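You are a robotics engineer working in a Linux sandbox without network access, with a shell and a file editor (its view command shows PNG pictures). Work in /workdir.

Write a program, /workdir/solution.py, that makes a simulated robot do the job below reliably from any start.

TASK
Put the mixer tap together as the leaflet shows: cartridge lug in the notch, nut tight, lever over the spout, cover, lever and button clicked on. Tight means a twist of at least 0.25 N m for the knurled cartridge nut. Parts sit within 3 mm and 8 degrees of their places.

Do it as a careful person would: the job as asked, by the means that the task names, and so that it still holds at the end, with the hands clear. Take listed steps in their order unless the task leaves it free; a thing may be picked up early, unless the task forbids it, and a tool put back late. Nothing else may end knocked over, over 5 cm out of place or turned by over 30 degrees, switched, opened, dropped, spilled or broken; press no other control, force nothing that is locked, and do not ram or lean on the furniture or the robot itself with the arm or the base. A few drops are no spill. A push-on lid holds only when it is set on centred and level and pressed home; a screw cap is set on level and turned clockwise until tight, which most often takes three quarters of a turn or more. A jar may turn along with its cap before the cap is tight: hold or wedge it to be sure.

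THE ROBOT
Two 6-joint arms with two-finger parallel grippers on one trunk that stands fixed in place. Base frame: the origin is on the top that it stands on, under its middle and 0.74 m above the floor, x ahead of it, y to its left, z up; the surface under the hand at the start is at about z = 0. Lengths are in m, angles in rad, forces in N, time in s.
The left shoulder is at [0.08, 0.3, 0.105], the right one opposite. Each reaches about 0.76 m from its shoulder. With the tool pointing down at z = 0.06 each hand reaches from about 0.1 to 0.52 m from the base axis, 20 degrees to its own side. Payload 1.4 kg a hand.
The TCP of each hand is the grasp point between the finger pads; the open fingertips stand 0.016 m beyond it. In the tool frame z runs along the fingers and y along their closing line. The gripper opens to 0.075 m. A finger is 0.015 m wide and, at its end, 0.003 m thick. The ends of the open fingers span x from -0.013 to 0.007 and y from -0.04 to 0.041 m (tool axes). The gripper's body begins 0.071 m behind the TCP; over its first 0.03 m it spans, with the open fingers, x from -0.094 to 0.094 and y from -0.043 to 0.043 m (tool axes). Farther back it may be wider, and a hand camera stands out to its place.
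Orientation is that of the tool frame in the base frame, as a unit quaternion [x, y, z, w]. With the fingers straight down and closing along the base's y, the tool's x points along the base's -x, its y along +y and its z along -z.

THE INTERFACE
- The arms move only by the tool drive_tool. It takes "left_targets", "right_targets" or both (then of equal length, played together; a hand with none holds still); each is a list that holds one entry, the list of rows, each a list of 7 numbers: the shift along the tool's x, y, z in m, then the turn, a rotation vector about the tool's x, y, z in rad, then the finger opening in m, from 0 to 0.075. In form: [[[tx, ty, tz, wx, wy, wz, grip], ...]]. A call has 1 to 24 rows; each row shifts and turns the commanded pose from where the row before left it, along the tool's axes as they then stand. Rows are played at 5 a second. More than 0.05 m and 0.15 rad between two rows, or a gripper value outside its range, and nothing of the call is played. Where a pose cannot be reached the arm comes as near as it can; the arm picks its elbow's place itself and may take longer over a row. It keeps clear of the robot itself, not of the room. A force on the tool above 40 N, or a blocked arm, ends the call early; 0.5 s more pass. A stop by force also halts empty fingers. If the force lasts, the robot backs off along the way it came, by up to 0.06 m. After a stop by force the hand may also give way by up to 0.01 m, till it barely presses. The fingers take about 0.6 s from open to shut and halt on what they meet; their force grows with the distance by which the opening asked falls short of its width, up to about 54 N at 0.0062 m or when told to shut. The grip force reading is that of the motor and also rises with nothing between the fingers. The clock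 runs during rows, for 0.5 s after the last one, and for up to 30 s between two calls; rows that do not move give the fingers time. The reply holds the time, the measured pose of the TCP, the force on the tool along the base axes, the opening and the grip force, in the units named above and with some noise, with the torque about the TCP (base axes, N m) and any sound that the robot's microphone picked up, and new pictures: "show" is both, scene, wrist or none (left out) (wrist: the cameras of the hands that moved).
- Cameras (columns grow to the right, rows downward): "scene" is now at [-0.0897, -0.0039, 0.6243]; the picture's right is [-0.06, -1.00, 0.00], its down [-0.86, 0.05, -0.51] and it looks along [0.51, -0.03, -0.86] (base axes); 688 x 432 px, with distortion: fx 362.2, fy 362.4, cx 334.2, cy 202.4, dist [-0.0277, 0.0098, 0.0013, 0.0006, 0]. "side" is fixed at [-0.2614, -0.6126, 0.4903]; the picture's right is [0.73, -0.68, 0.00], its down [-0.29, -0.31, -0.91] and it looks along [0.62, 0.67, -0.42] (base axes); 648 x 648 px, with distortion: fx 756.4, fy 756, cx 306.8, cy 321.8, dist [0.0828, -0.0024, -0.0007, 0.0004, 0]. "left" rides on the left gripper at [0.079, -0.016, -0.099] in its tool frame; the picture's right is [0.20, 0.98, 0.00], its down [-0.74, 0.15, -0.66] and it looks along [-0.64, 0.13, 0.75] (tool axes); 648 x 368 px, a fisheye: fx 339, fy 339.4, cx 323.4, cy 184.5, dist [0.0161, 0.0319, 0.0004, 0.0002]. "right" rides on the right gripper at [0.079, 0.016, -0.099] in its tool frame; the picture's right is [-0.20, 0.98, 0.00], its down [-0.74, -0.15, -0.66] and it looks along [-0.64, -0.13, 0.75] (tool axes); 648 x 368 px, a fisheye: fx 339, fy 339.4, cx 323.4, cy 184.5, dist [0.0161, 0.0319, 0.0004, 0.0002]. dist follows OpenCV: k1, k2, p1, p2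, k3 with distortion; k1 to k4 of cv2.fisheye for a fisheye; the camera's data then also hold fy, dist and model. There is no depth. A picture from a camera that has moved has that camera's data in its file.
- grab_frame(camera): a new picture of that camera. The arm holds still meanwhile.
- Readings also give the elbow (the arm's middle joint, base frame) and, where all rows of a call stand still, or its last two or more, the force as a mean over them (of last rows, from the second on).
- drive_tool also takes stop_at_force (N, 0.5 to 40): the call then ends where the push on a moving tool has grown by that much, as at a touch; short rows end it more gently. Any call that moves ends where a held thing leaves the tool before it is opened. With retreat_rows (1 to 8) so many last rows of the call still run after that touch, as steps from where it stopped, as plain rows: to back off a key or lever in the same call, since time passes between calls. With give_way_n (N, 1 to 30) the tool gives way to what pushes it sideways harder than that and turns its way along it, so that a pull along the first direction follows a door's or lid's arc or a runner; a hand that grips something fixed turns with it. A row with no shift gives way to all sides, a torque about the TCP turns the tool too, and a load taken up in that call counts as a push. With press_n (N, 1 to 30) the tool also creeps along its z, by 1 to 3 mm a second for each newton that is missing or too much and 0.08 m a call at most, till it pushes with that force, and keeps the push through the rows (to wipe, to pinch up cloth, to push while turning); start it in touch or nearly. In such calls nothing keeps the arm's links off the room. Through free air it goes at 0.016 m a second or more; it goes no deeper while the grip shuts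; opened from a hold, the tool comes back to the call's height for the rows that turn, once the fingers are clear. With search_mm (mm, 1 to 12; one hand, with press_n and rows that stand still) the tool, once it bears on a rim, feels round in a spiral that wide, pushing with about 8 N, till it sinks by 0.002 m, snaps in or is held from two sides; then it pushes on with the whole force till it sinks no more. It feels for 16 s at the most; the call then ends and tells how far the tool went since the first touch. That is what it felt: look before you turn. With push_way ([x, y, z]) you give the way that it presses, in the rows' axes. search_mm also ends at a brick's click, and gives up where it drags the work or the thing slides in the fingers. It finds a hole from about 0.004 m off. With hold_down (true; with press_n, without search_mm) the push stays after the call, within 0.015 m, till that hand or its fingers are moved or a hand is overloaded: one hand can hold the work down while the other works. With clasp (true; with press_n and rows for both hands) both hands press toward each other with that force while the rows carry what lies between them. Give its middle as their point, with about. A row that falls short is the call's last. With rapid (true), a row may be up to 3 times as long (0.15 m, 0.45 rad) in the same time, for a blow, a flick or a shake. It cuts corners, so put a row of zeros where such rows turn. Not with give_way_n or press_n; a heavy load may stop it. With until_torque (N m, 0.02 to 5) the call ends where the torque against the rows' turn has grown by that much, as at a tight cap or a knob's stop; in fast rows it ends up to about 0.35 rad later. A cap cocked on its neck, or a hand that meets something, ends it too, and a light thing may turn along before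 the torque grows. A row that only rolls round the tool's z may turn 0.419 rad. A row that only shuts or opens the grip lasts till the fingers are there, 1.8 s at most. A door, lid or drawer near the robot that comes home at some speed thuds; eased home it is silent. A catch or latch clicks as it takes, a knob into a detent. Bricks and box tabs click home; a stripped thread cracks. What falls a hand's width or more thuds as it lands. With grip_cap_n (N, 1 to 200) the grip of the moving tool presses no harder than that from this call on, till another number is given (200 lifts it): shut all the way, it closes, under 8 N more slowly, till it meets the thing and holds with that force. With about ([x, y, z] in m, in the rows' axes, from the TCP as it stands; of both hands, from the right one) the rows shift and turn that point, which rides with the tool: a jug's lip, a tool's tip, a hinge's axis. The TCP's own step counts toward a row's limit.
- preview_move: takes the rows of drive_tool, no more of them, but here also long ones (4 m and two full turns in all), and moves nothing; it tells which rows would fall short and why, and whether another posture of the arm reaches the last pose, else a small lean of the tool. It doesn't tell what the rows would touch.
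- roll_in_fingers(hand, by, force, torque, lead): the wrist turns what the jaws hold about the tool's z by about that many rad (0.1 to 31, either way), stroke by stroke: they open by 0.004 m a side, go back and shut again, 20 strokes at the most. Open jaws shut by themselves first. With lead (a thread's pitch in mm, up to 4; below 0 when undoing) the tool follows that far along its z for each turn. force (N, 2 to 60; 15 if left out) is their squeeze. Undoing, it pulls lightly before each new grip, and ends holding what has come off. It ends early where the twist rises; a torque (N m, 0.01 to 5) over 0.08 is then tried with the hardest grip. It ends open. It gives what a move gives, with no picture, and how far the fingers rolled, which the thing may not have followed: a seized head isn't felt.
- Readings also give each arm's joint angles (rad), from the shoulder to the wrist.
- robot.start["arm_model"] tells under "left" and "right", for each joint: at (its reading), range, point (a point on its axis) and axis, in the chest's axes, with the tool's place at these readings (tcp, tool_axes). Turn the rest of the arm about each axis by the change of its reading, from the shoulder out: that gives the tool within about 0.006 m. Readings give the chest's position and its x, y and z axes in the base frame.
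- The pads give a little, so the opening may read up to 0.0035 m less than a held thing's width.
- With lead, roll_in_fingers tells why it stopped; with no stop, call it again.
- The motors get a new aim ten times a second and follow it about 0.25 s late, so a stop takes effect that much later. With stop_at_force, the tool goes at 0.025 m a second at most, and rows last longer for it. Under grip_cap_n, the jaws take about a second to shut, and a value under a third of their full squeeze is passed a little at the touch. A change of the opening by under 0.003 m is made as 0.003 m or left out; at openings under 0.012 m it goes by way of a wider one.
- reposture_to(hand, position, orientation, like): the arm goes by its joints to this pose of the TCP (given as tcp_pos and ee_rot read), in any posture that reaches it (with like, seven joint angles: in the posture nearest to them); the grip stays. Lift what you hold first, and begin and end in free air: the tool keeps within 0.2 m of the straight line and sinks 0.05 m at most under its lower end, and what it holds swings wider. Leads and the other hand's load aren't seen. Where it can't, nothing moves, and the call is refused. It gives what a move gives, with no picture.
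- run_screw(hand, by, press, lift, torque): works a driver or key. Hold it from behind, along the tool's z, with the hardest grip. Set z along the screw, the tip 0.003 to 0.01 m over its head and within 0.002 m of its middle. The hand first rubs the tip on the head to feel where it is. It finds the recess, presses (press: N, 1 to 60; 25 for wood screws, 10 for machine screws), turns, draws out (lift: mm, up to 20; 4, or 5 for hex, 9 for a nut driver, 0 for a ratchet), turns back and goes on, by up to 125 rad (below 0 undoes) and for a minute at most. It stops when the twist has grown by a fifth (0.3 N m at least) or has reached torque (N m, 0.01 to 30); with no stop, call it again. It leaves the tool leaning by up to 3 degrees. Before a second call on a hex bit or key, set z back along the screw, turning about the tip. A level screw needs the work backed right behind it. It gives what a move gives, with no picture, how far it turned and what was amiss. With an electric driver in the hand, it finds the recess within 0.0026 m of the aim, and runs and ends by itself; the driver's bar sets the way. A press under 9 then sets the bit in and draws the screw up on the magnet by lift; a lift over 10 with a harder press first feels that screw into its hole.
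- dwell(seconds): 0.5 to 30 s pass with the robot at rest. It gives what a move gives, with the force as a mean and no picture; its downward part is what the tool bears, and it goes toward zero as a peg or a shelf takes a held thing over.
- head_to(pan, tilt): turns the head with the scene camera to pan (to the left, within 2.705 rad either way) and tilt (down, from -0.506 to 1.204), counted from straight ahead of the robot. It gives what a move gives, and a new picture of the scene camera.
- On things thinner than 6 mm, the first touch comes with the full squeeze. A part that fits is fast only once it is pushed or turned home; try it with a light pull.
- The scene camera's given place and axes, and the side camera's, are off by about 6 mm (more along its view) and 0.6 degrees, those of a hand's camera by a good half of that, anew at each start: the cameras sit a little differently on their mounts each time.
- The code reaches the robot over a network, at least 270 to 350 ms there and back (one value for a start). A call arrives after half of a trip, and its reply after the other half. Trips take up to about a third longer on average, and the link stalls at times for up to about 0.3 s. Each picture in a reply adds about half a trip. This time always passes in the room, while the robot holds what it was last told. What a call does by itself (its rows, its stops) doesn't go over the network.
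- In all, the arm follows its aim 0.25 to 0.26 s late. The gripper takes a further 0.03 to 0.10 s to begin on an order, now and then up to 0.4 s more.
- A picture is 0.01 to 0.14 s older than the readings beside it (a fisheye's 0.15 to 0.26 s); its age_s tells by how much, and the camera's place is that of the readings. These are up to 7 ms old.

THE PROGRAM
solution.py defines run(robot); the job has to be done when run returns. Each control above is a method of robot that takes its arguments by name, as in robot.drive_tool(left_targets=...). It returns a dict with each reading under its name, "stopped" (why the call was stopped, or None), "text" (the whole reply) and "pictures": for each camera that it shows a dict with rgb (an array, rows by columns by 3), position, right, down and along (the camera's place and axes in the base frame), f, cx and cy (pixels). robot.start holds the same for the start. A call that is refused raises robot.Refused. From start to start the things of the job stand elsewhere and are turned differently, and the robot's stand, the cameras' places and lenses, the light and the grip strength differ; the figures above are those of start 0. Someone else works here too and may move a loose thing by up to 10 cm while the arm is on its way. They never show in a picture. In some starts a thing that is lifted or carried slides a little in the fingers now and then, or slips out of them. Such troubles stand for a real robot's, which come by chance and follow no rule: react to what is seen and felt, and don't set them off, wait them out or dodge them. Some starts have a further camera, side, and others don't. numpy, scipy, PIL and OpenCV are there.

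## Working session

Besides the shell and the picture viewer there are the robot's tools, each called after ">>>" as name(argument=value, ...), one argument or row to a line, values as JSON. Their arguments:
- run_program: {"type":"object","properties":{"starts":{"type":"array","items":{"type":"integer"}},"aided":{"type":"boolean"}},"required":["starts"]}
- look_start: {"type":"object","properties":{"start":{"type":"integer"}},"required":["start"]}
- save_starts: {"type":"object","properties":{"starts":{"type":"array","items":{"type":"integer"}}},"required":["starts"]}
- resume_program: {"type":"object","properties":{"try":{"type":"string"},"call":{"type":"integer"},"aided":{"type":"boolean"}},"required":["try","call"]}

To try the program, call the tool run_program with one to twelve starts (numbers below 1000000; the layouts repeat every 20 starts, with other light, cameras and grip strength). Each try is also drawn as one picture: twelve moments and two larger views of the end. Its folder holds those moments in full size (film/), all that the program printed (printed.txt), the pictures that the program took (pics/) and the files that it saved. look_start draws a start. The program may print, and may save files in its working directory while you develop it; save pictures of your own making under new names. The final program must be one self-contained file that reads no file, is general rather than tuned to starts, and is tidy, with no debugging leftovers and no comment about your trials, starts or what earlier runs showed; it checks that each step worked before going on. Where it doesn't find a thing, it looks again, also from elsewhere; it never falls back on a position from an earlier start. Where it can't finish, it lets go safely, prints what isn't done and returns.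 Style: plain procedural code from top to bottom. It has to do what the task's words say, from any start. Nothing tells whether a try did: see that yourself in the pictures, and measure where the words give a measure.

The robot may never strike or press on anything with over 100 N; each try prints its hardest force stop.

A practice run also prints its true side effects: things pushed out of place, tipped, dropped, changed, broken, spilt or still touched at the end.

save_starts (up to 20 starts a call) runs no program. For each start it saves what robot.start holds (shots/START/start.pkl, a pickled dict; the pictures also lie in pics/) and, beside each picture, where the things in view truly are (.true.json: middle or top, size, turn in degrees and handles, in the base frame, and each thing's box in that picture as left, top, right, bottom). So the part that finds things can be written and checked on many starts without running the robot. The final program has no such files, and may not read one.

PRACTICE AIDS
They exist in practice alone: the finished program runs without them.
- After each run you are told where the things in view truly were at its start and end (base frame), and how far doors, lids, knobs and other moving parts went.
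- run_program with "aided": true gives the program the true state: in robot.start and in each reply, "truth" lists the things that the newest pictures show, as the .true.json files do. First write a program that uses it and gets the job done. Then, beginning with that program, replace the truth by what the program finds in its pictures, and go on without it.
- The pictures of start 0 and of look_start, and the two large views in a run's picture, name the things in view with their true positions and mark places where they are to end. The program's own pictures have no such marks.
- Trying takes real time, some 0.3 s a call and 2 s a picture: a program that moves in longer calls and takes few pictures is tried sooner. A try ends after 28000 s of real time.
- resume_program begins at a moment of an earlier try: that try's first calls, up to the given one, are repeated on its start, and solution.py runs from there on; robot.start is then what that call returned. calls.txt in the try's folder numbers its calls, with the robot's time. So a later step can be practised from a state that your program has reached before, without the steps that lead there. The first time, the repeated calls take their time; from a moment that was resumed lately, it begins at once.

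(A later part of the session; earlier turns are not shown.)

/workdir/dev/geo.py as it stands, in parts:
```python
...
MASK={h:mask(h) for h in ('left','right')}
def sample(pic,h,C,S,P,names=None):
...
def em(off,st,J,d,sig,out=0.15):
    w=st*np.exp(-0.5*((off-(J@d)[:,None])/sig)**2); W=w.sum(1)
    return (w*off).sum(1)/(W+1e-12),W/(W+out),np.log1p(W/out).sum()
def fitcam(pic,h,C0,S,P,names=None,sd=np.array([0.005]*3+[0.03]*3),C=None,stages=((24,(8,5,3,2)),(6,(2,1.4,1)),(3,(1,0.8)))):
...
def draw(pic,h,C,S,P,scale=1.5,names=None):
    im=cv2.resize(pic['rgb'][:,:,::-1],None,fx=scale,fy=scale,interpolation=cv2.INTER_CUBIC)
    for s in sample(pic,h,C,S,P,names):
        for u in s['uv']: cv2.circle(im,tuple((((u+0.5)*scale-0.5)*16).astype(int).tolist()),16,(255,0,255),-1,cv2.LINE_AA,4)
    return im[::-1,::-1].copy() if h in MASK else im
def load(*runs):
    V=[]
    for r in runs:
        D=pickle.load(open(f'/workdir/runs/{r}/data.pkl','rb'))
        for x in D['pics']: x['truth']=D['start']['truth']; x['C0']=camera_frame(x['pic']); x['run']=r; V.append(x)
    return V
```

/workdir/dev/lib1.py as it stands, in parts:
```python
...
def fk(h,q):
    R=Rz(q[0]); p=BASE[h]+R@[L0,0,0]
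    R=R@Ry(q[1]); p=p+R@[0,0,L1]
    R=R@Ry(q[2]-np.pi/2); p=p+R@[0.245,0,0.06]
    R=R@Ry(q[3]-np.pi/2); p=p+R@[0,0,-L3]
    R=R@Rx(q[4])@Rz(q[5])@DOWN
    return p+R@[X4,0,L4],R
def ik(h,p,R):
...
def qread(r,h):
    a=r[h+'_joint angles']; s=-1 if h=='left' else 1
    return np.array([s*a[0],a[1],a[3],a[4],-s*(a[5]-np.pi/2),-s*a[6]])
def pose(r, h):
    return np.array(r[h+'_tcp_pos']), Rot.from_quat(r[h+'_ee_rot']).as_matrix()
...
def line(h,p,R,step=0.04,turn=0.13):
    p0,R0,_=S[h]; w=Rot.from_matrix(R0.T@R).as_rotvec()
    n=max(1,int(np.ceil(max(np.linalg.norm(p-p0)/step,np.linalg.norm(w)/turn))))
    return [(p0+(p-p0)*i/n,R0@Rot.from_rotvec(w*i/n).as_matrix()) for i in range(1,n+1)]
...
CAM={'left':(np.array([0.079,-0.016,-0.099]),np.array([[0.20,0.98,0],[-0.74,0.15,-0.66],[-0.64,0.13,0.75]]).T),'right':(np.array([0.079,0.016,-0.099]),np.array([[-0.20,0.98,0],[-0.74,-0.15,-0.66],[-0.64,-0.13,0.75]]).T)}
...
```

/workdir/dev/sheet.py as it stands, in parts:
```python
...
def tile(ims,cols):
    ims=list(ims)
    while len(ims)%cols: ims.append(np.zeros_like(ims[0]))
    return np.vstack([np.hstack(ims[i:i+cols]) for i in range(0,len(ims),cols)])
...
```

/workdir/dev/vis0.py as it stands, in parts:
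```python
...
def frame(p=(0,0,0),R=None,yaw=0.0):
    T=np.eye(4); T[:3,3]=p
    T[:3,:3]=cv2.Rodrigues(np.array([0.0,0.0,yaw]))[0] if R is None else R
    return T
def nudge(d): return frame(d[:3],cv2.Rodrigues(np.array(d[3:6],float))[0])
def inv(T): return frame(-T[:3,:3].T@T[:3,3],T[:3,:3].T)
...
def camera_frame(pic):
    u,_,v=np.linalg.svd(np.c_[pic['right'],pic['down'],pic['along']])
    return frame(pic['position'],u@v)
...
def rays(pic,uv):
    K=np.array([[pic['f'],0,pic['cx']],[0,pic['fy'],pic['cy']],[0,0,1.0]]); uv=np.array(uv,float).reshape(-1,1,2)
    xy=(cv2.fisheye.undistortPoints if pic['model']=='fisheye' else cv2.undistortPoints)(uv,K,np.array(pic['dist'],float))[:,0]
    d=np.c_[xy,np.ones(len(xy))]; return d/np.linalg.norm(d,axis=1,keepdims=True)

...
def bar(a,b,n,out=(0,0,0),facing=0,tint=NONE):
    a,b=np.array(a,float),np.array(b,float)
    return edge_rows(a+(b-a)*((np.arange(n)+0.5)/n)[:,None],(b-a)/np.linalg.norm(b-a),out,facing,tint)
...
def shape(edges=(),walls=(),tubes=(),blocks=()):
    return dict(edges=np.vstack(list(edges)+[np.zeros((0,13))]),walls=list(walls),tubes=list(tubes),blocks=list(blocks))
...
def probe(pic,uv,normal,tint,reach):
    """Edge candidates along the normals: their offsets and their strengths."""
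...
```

View /workdir/pics/m.png

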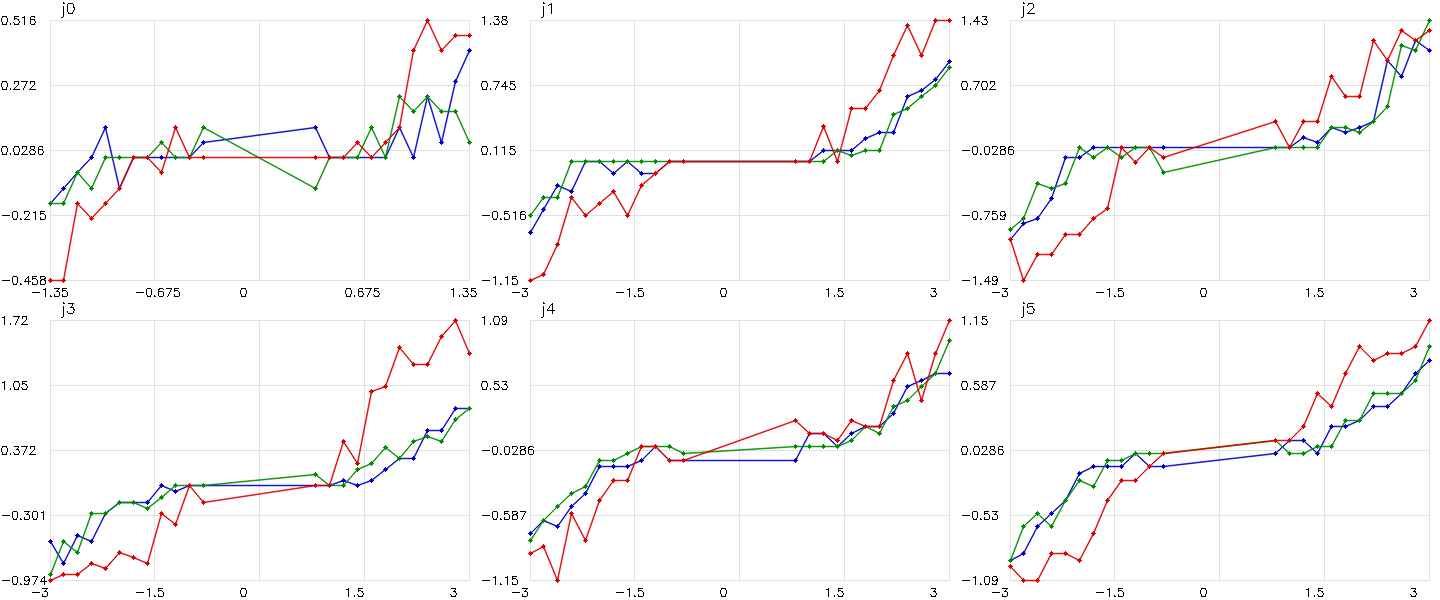

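View /workdir/pics/m2.png

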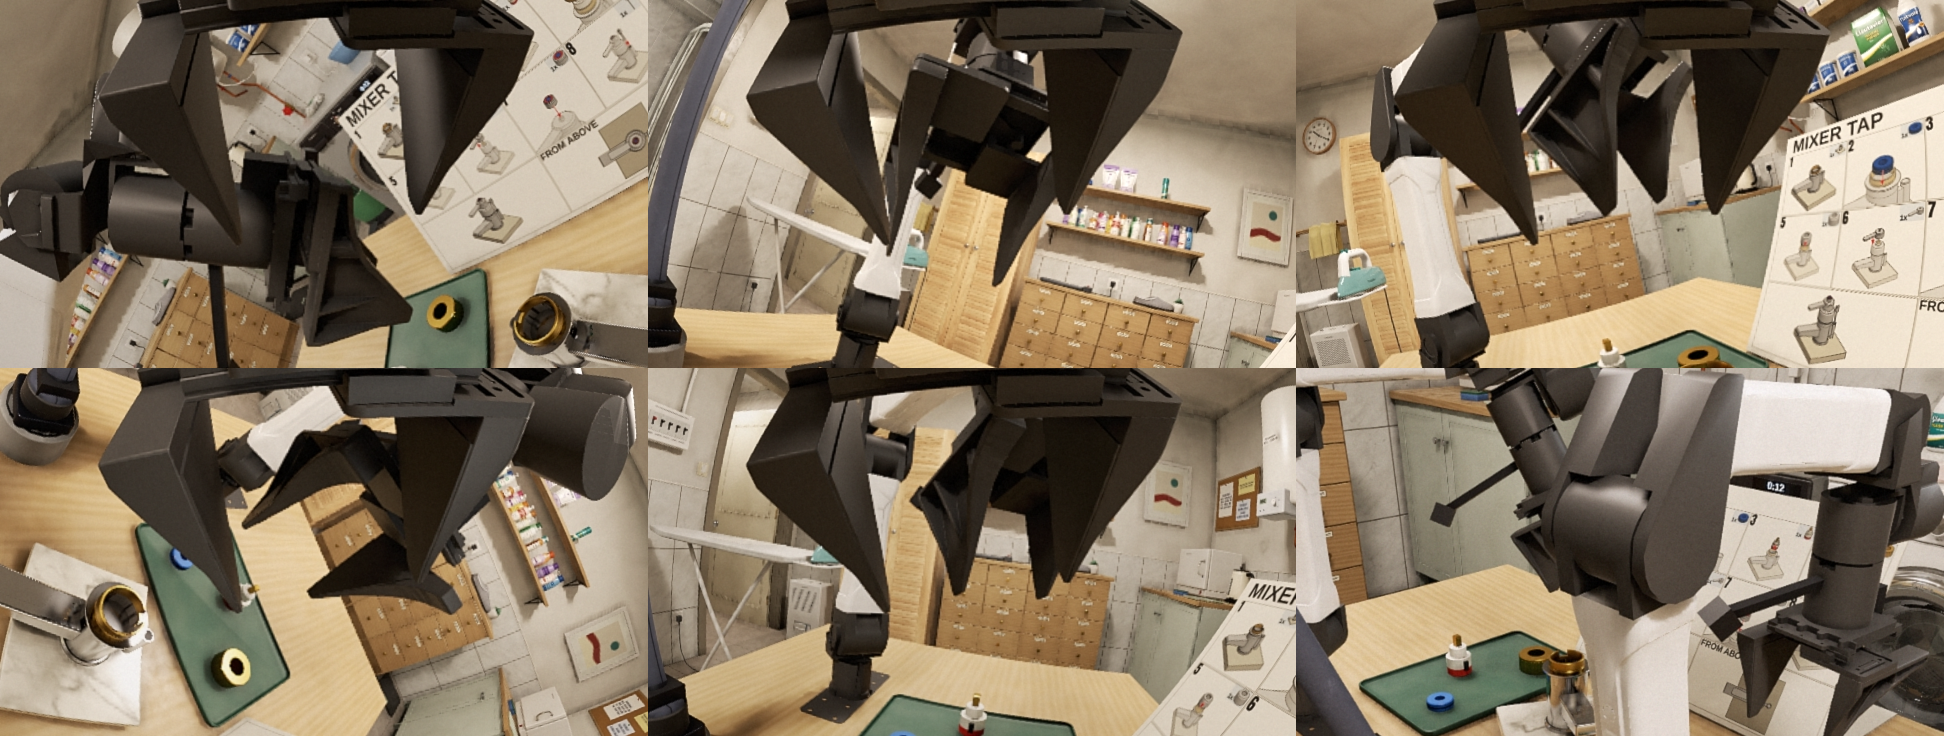

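```bash
cd /workdir/dev
cat > t.py <<'EOF'
import pickle,cv2,numpy as np
from sheet import tile
D=pickle.load(open('/workdir/runs/006_start0/data.pkl','rb')); ims=[]
for i in (0,4,5,9):
    p=D['pics'][i]; im=p['pic']['rgb'][::-1,::-1,::-1]; print(p['r'][p['h']+'_gripper_width'])
    im=((im/255.)**0.6*255).astype(np.uint8)[:300,70:610]
    im=cv2.resize(im,None,fx=1.8,fy=1.8,interpolation=cv2.INTER_CUBIC)
    for x in range(100,610,50): cv2.putText(im,str(x),(int((x-70+.5)*1.8),535),0,0.4,(255,0,0)); cv2.line(im,(int((x-70+.5)*1.8),510),(int((x-70+.5)*1.8),540),(255,0,0))
    for y in range(50,300,50): cv2.putText(im,str(y),(0,int(y*1.8)),0,0.4,(255,0,0)); cv2.line(im,(0,int((y+.5)*1.8)),(30,int((y+.5)*1.8)),(255,0,0))
    ims.append(im)
cv2.imwrite('/workdir/pics/m.png',tile(ims,2))
EOF
python3 t.py
```

```text
0.075
0.0
0.075
0.0
```

View /workdir/pics/m.png

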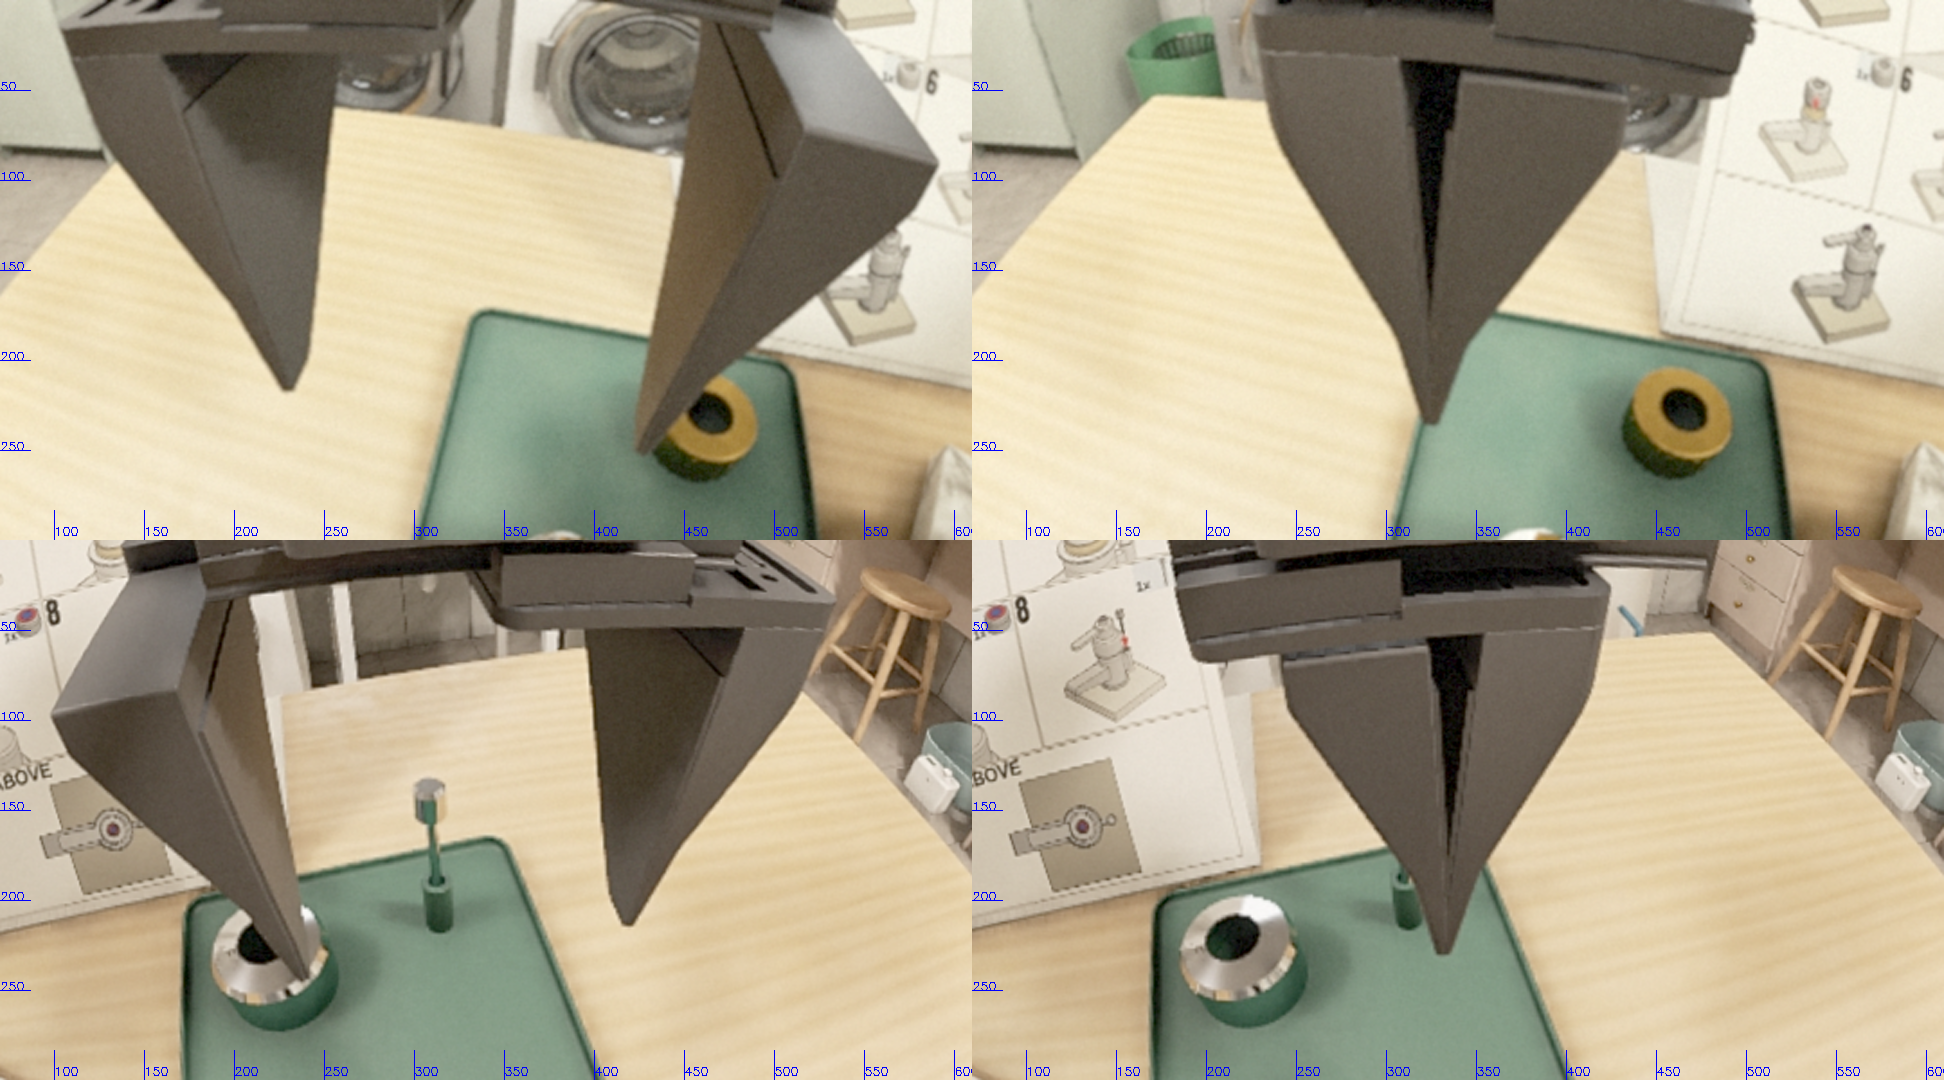

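```bash
cd /workdir/dev; cat > t.py <<'EOF'
exec(open('/workdir/dev/geo.py').read()); exec(open('/workdir/dev/lib1.py').read())
D=pickle.load(open('/workdir/runs/006_start0/data.pkl','rb'))
def tri(i,a,b,s):
    p=D['pics'][i]; M=inv(frame(*pose(p['r'],p['h'])))@camera_frame(p['pic']); A=0;B=0
    for (u,v),w in ((a,0.0375),(b,0)):
        d=M[:3,:3]@rays(p['pic'],[647-u,367-v])[0]; Q=np.eye(3)-np.outer(d,d); A=A+Q; B=B+Q@(M[:3,3]-[0,s*w,0])
    return np.linalg.solve(A,B)*1000
for n,a,b,s in (('tip',(230,217),(322,235),1),('knee',(200,168),(307,192),1),('sh',(128,82),(240,83),1),('base',(112,32),(233,30),1),('in',(160,31),(307,32),1),('tip',(427,253),(328,235),-1),('knee',(461,211),(343,196),-1),('sh',(580,110),(430,85),-1),('corner',(590,90),(431,54),-1),('in',(517,73),(342,41),-1)):
    print(n,tri(0,a,b,s))
for n,a,b,s in (('tip',(418,214),(335,230),-1),('knee',(446,170),(350,188),-1),('sh',(506,92),(408,93),-1),('tip',(239,246),(329,230),1),('sh',(109,118),(246,96),1),('corner',(99,97),(243,66),1),('in',(168,83),(324,58),1)):
    print(n,tri(5,a,b,s))
Ms={h:[] for h in CAM}
for s in range(20):
    d=pickle.load(open(f'/workdir/shots/{s}/start.pkl','rb'))
    for h in CAM:
        M=inv(frame(*pose(d,h)))@camera_frame(d['pictures'][h]); Ms[h].append(np.r_[M[:3,3],Rot.from_matrix(M[:3,:3]).as_rotvec()])
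for h in CAM: print(np.mean(Ms[h],0),np.std(Ms[h],0))
a=np.mean([cv2.imread(f'/workdir/shots/{s}/pics/000_left.png') for s in range(20)],0); b=np.mean([cv2.imread(f'/workdir/shots/{s}/pics/000_right.png') for s in range(20)],0)
cv2.imwrite('/workdir/pics/m.png',np.hstack([a,b])[::-1,::-1])
EOF
python3 t.py
```

```text
tip [11.7074 -1.1373  8.689 ]
knee [ 14.1103   2.676  -20.0799]
sh [ 11.4547  19.9442 -53.5434]
base [ 11.5631  19.135  -69.2439]
in [ 12.4197   1.5762 -69.5085]
tip [12.3686 -3.4517  7.9277]
knee [ 12.1904  -8.0926 -17.6664]
sh [ 12.4778 -25.8096 -61.2276]
corner [ 13.4603 -24.5714 -68.3186]
in [ 13.4437  -6.0691 -68.2957]
tip [ 6.5501 -3.873  18.9424]
knee [  9.1495  -7.6954 -10.7432]
sh [  4.5231 -25.2299 -43.0356]
tip [ 6.8165 -1.3132 18.2488]
sh [  7.59    21.1711 -51.9843]
corner [  7.9293  20.6826 -59.919 ]
in [  9.4885   1.4322 -60.3345]
[ 0.0788 -0.0164 -0.0992 -0.5996 -0.4877  1.3041] [0.0005 0.0005 0.0004 0.0008 0.0012 0.0014]
[ 0.0792  0.0166 -0.0991 -0.5153 -0.6328  1.6901] [0.001  0.0009 0.0002 0.0012 0.0013 0.0014][ WARN:0@0.493] global loadsave.cpp:1063 imwrite_ Unsupported depth image for selected encoder is fallbacked to CV_8U.
```

View /workdir/pics/m.png

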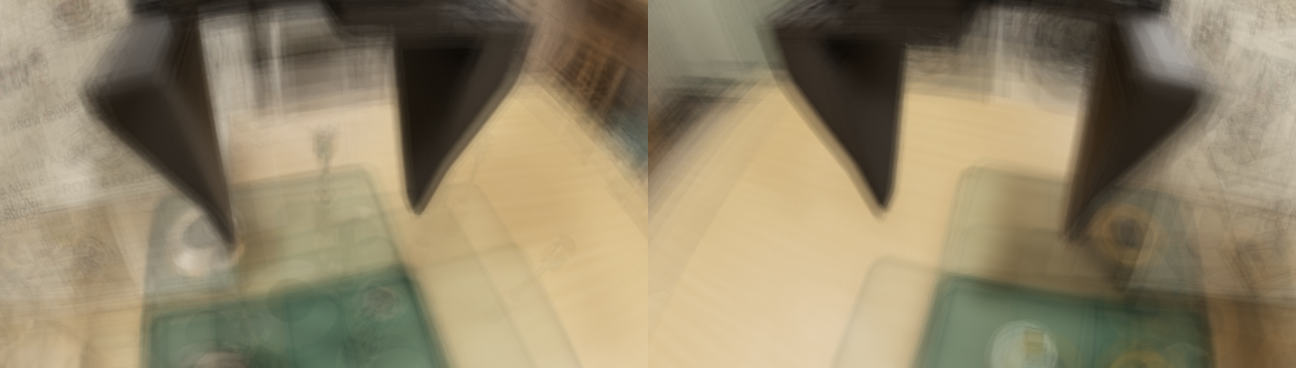

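```bash
cd /workdir/dev; cat > fing.py <<'EOF'
exec(open('/workdir/dev/geo.py').read()); exec(open('/workdir/dev/lib1.py').read().replace('S = {}',''))
MASK.clear(); DARK=(-0.2,-0.2,-0.2)
F=dict(x0=0.007,z0=0.016,t0=0.0015,x1=0.008,z1=-0.013,t1=0.0055,x2=0.007,z2=-0.047,t2=0.0235,fx0=-0.001,fz0=0.012,fy0=0.0,fx1=-0.013,fz1=-0.015,fy1=0.001,fx2=-0.045,fz2=-0.05,fy2=0.003)
def fing(F,s):
    f=type('f',(),F); o=[(f.x0,s*f.t0,f.z0),(f.x1,s*f.t1,f.z1),(f.x2,s*f.t2,f.z2)]; i=[(f.fx0,s*f.fy0,f.fz0),(f.fx1,s*f.fy1,f.fz1),(f.fx2,s*f.fy2,f.fz2)]
    return shape([bar(o[0],o[1],12,(0,s,0),0,DARK),bar(o[1],o[2],16,(0,s,0),0,DARK),bar(i[0],i[1],10,(0,-s,0),1,DARK),bar(i[1],i[2],14,(0,-s,0),1,DARK),
       bar((f.x0,s*0.0002,f.z0),(f.x0,s*0.001,f.z0),3,(0,0,1),0,DARK)])
V=[]
for s in range(20):
    d=pickle.load(open(f'/workdir/shots/{s}/start.pkl','rb'))
    for h in CAM: V.append(dict(h=h,pics=[(d['pictures'][h],0.075)],C0=inv(frame(*pose(d,h)))@camera_frame(d['pictures'][h])))
D=pickle.load(open('/workdir/runs/006_start0/data.pkl','rb'))
for k,h in enumerate(CAM): V[k]['pics']=[(p['pic'],p['r'][h+'_gripper_width']) for p in D['pics'] if p['tag']=='own' and p['h']==h]
def SP(F,w):
    S={s:fing(F,s) for s in (1,-1)}
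    if w<0.045:
        for s in S: S[s]['edges']=S[s]['edges'][:28]
    return S,{s:frame([0,s*w/2,0]) for s in (1,-1)}
keys=list(F); F0=dict(F); sd=np.array([0.0035]*3+[0.005]*3)
for rnd,sig in enumerate((3,2,1.5,1.2,1,1,0.8,0.8)):
    m=len(keys); HH=np.zeros((m,m)); bb=np.zeros(m); tot=[]
    for v in V:
        pic,w=v['pics'][0]
        if rnd in (0,3): v['C'],sc,_=fitcam(pic,'x',v['C0'],*SP(F,w),sd=sd)
        Jc=[];Jg=[];Y=[];W=[]
        for pic,w in v['pics']:
            S,P=SP(F,w)
            for s in sample(pic,'x',v['C'],S,P):
                off,st=probe(pic,s['uv'],s['nrm'],s['E'][:,10:],8); y,ww,sc=em(off,st,s['Jcam'],np.zeros(6),sig); tot.append(sc/len(y))
                Jg.append(np.array([np.sum((SP({**F,k:F[k]+1e-5},w)[0][s['n']]['edges'][s['ok'],:3]-s['E'][:,:3])/1e-5*s['Jobj'],1) for k in keys]).T); Jc.append(s['Jcam']); Y.append(y); W.append(ww)
        Jc,Jg,y,w=np.vstack(Jc),np.vstack(Jg),np.concatenate(Y),np.concatenate(W)
        D=inv(v['C0'])@v['C']; x=np.r_[D[:3,3],Rot.from_matrix(D[:3,:3]).as_rotvec()]; v['x']=x
        Hc=Jc.T@(Jc*w[:,None])+np.diag(sd**-2); Hx=Jg.T@(Jc*w[:,None]); bc=Jc.T@(w*y)-x/sd**2; v['t']=(Hc,Hx,bc)
        HH+=Jg.T@(Jg*w[:,None])-Hx@np.linalg.solve(Hc,Hx.T); bb+=Jg.T@(w*y)-Hx@np.linalg.solve(Hc,bc)
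    s2=np.array([0.0001 if k in('x0','z0') else 0.004 for k in keys]); d=np.linalg.solve(HH+np.diag(s2**-2),bb-np.array([F[k]-F0[k] for k in keys])/s2**2)
    for j,k in enumerate(keys): F[k]+=d[j]
    for v in V: Hc,Hx,bc=v['t']; v['C']=v['C']@nudge(np.linalg.solve(Hc,bc-Hx.T@d))
    print(rnd,np.mean(tot),np.min(tot))
print({k:round(1000*float(x),1) for k,x in F.items()})
X=np.array([np.r_[(v['C']-v['C0'])[:3,3]*1000,np.degrees(v['x'][3:])] for v in V]); print(X[:4].round(1)); print(X[::2].mean(0),X[1::2].mean(0),X.std(0),np.abs(X).max(0))
cv2.imwrite('/workdir/pics/m.png',tile([draw(v['pics'][k][0],'x',v['C'],*SP(F,v['pics'][k][1]),scale=1.3)[::-1,::-1][:380] for v,k in ((V[0],0),(V[1],1),(V[6],0),(V[9],0))],2))
EOF
python3 fing.py
```

```text
0 1.2363661176954193 0.5570091054630781
1 1.3792210994647587 0.7468419937967726
2 1.492629618557989 0.7030872712380493
3 1.703466697104898 0.9401706305320661
4 1.778119828750475 1.2532926997776284
5 1.7907113854884986 1.270440917614295
6 1.7558785234422551 0.9605463948497854
7 1.7554226633447814 0.8434531852727654
{'x0': 7.0, 'z0': 15.9, 't0': 2.2, 'x1': 7.4, 'z1': -10.9, 't1': 6.8, 'x2': 7.7, 'z2': -47.7, 't2': 21.7, 'fx0': -4.4, 'fz0': 15.1, 'fy0': -0.5, 'fx1': -16.2, 'fz1': 2.0, 'fy1': -0.5, 'fx2': -55.0, 'fz2': -41.1, 'fy2': 2.1}
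[[-5.1  2.6  7.9 -0.2 -0.2 -0.1]
 [-0.1  1.3 -0.9 -0.   0.4 -0.6]
 [-0.7  5.4  5.3  0.1  0.2 -0.2]
 [ 4.  -2.6 -0.9 -0.1  0.1  0.1]]
[ 0.7657  0.7198  2.1888  0.0195  0.0706 -0.0122] [ 0.0161 -0.173   1.7609  0.0384  0.1498  0.047 ] [3.006  1.9386 2.8861 0.1566 0.1224 0.1937] [7.038  5.3767 7.9488 0.3824 0.3932 0.594 ]
```

View /workdir/pics/m.png

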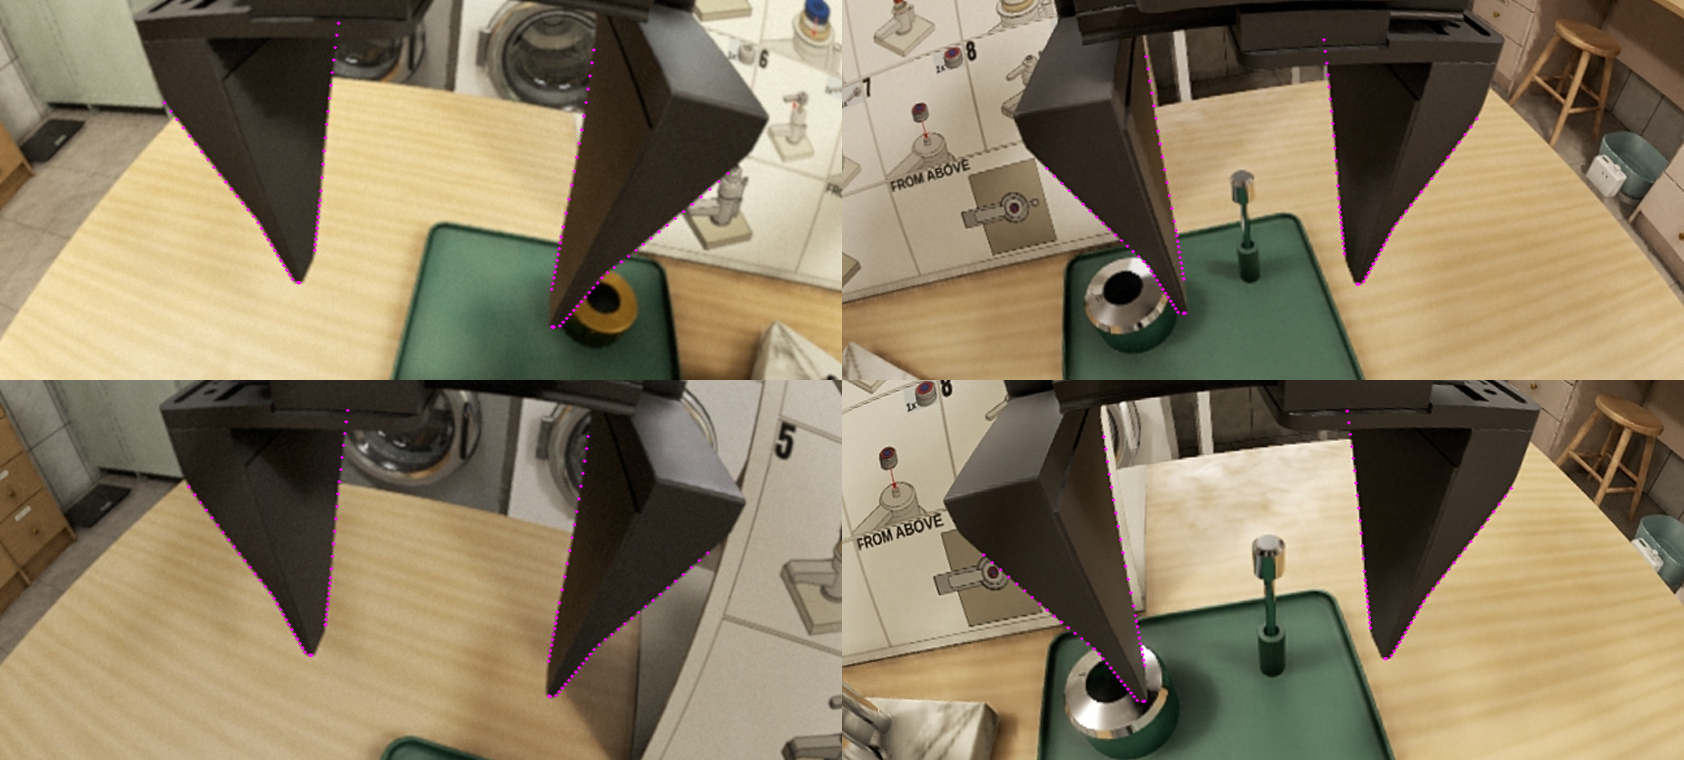

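```bash
cd /workdir/dev
cat > t.py <<'EOF'
exec(open('/workdir/dev/lib1.py').read())
def jac(h,q):
    p,R=fk(h,q); return np.array([np.r_[(lambda a:np.r_[a[0]-p,Rot.from_matrix(a[1]@R.T).as_rotvec()])(fk(h,q+1e-5*e))]/1e-5 for e in np.eye(6)]).T
for run in ('005_start0','006_start0'):
  L=pickle.load(open(f'/workdir/runs/{run}/data.pkl','rb'))['log']
  for h in ('left','right'):
    X=[];Y=[]
    for l in L:
        if l['h']!=h or np.linalg.norm(pose(l['r'],h)[0]-l['cmd'][0])>0.02: continue
        r=l['r']; q=qread(r,h); w=np.r_[r.get(h+'_mean force',r[h+'_wrist_force']),r[h+'_ft_torque']]
        X.append(q-ik(h,*l['cmd'][:2])); Y.append(jac(h,q).T@w)
    X=np.array(X);Y=np.array(Y)
    if len(X)>10: print(run,h,len(X),[ (round(np.polyfit(X[:,j],Y[:,j],1)[0],1),round(np.polyfit(X[:,j],Y[:,j],1)[1],2),round(np.corrcoef(X[:,j],Y[:,j])[0,1],2)) for j in range(6)])
EOF
python3 t.py | sed 's/np.float64//g'
```

```text
005_start0 left 18 [((11.9), (-0.01), (0.29)), ((-2.2), (0.02), (-0.11)), ((40.5), (0.33), (0.89)), ((-15.6), (0.18), (-0.53)), ((1.2), (0.02), (0.17)), ((3.2), (-0.01), (0.62))]
005_start0 right 30 [((5.4), (0.01), (0.15)), ((-2.9), (-0.02), (-0.17)), ((42.1), (0.09), (0.9)), ((-6.3), (0.02), (-0.23)), ((-0.2), (-0.01), (-0.05)), ((0.7), (0.03), (0.19))]
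006_start0 left 71 [((19.0), (-0.01), (0.49)), ((-15.0), (0.08), (-0.74)), ((59.7), (0.04), (0.93)), ((-35.8), (0.11), (-0.71)), ((4.7), (-0.01), (0.61)), ((1.6), (0.01), (0.5))]
```

```bash
cd /workdir; ls; ls dev runs; wc -l dev/*.py
```

```text
dev
pics
runs
shots
solution.py
start0
dev:
ba.pkl
ba.py
e1.py
e2.py
e3.py
fing.py
geo.json
geo.py
kerr.py
kerr2.py
kin.py
lib0.py
lib1.py
plot.py
sheet.py
t.py
vis0.py

runs:
002_start1
003_start0
004_start0
005_start0
006_start0
007_start0
   45 dev/ba.py
   17 dev/e1.py
   12 dev/e2.py
   24 dev/e3.py
   41 dev/fing.py
   98 dev/geo.py
   27 dev/kerr.py
   15 dev/kerr2.py
   36 dev/kin.py
   35 dev/lib0.py
  132 dev/lib1.py
   16 dev/plot.py
   28 dev/sheet.py
   13 dev/t.py
   88 dev/vis0.py
  627 total
```

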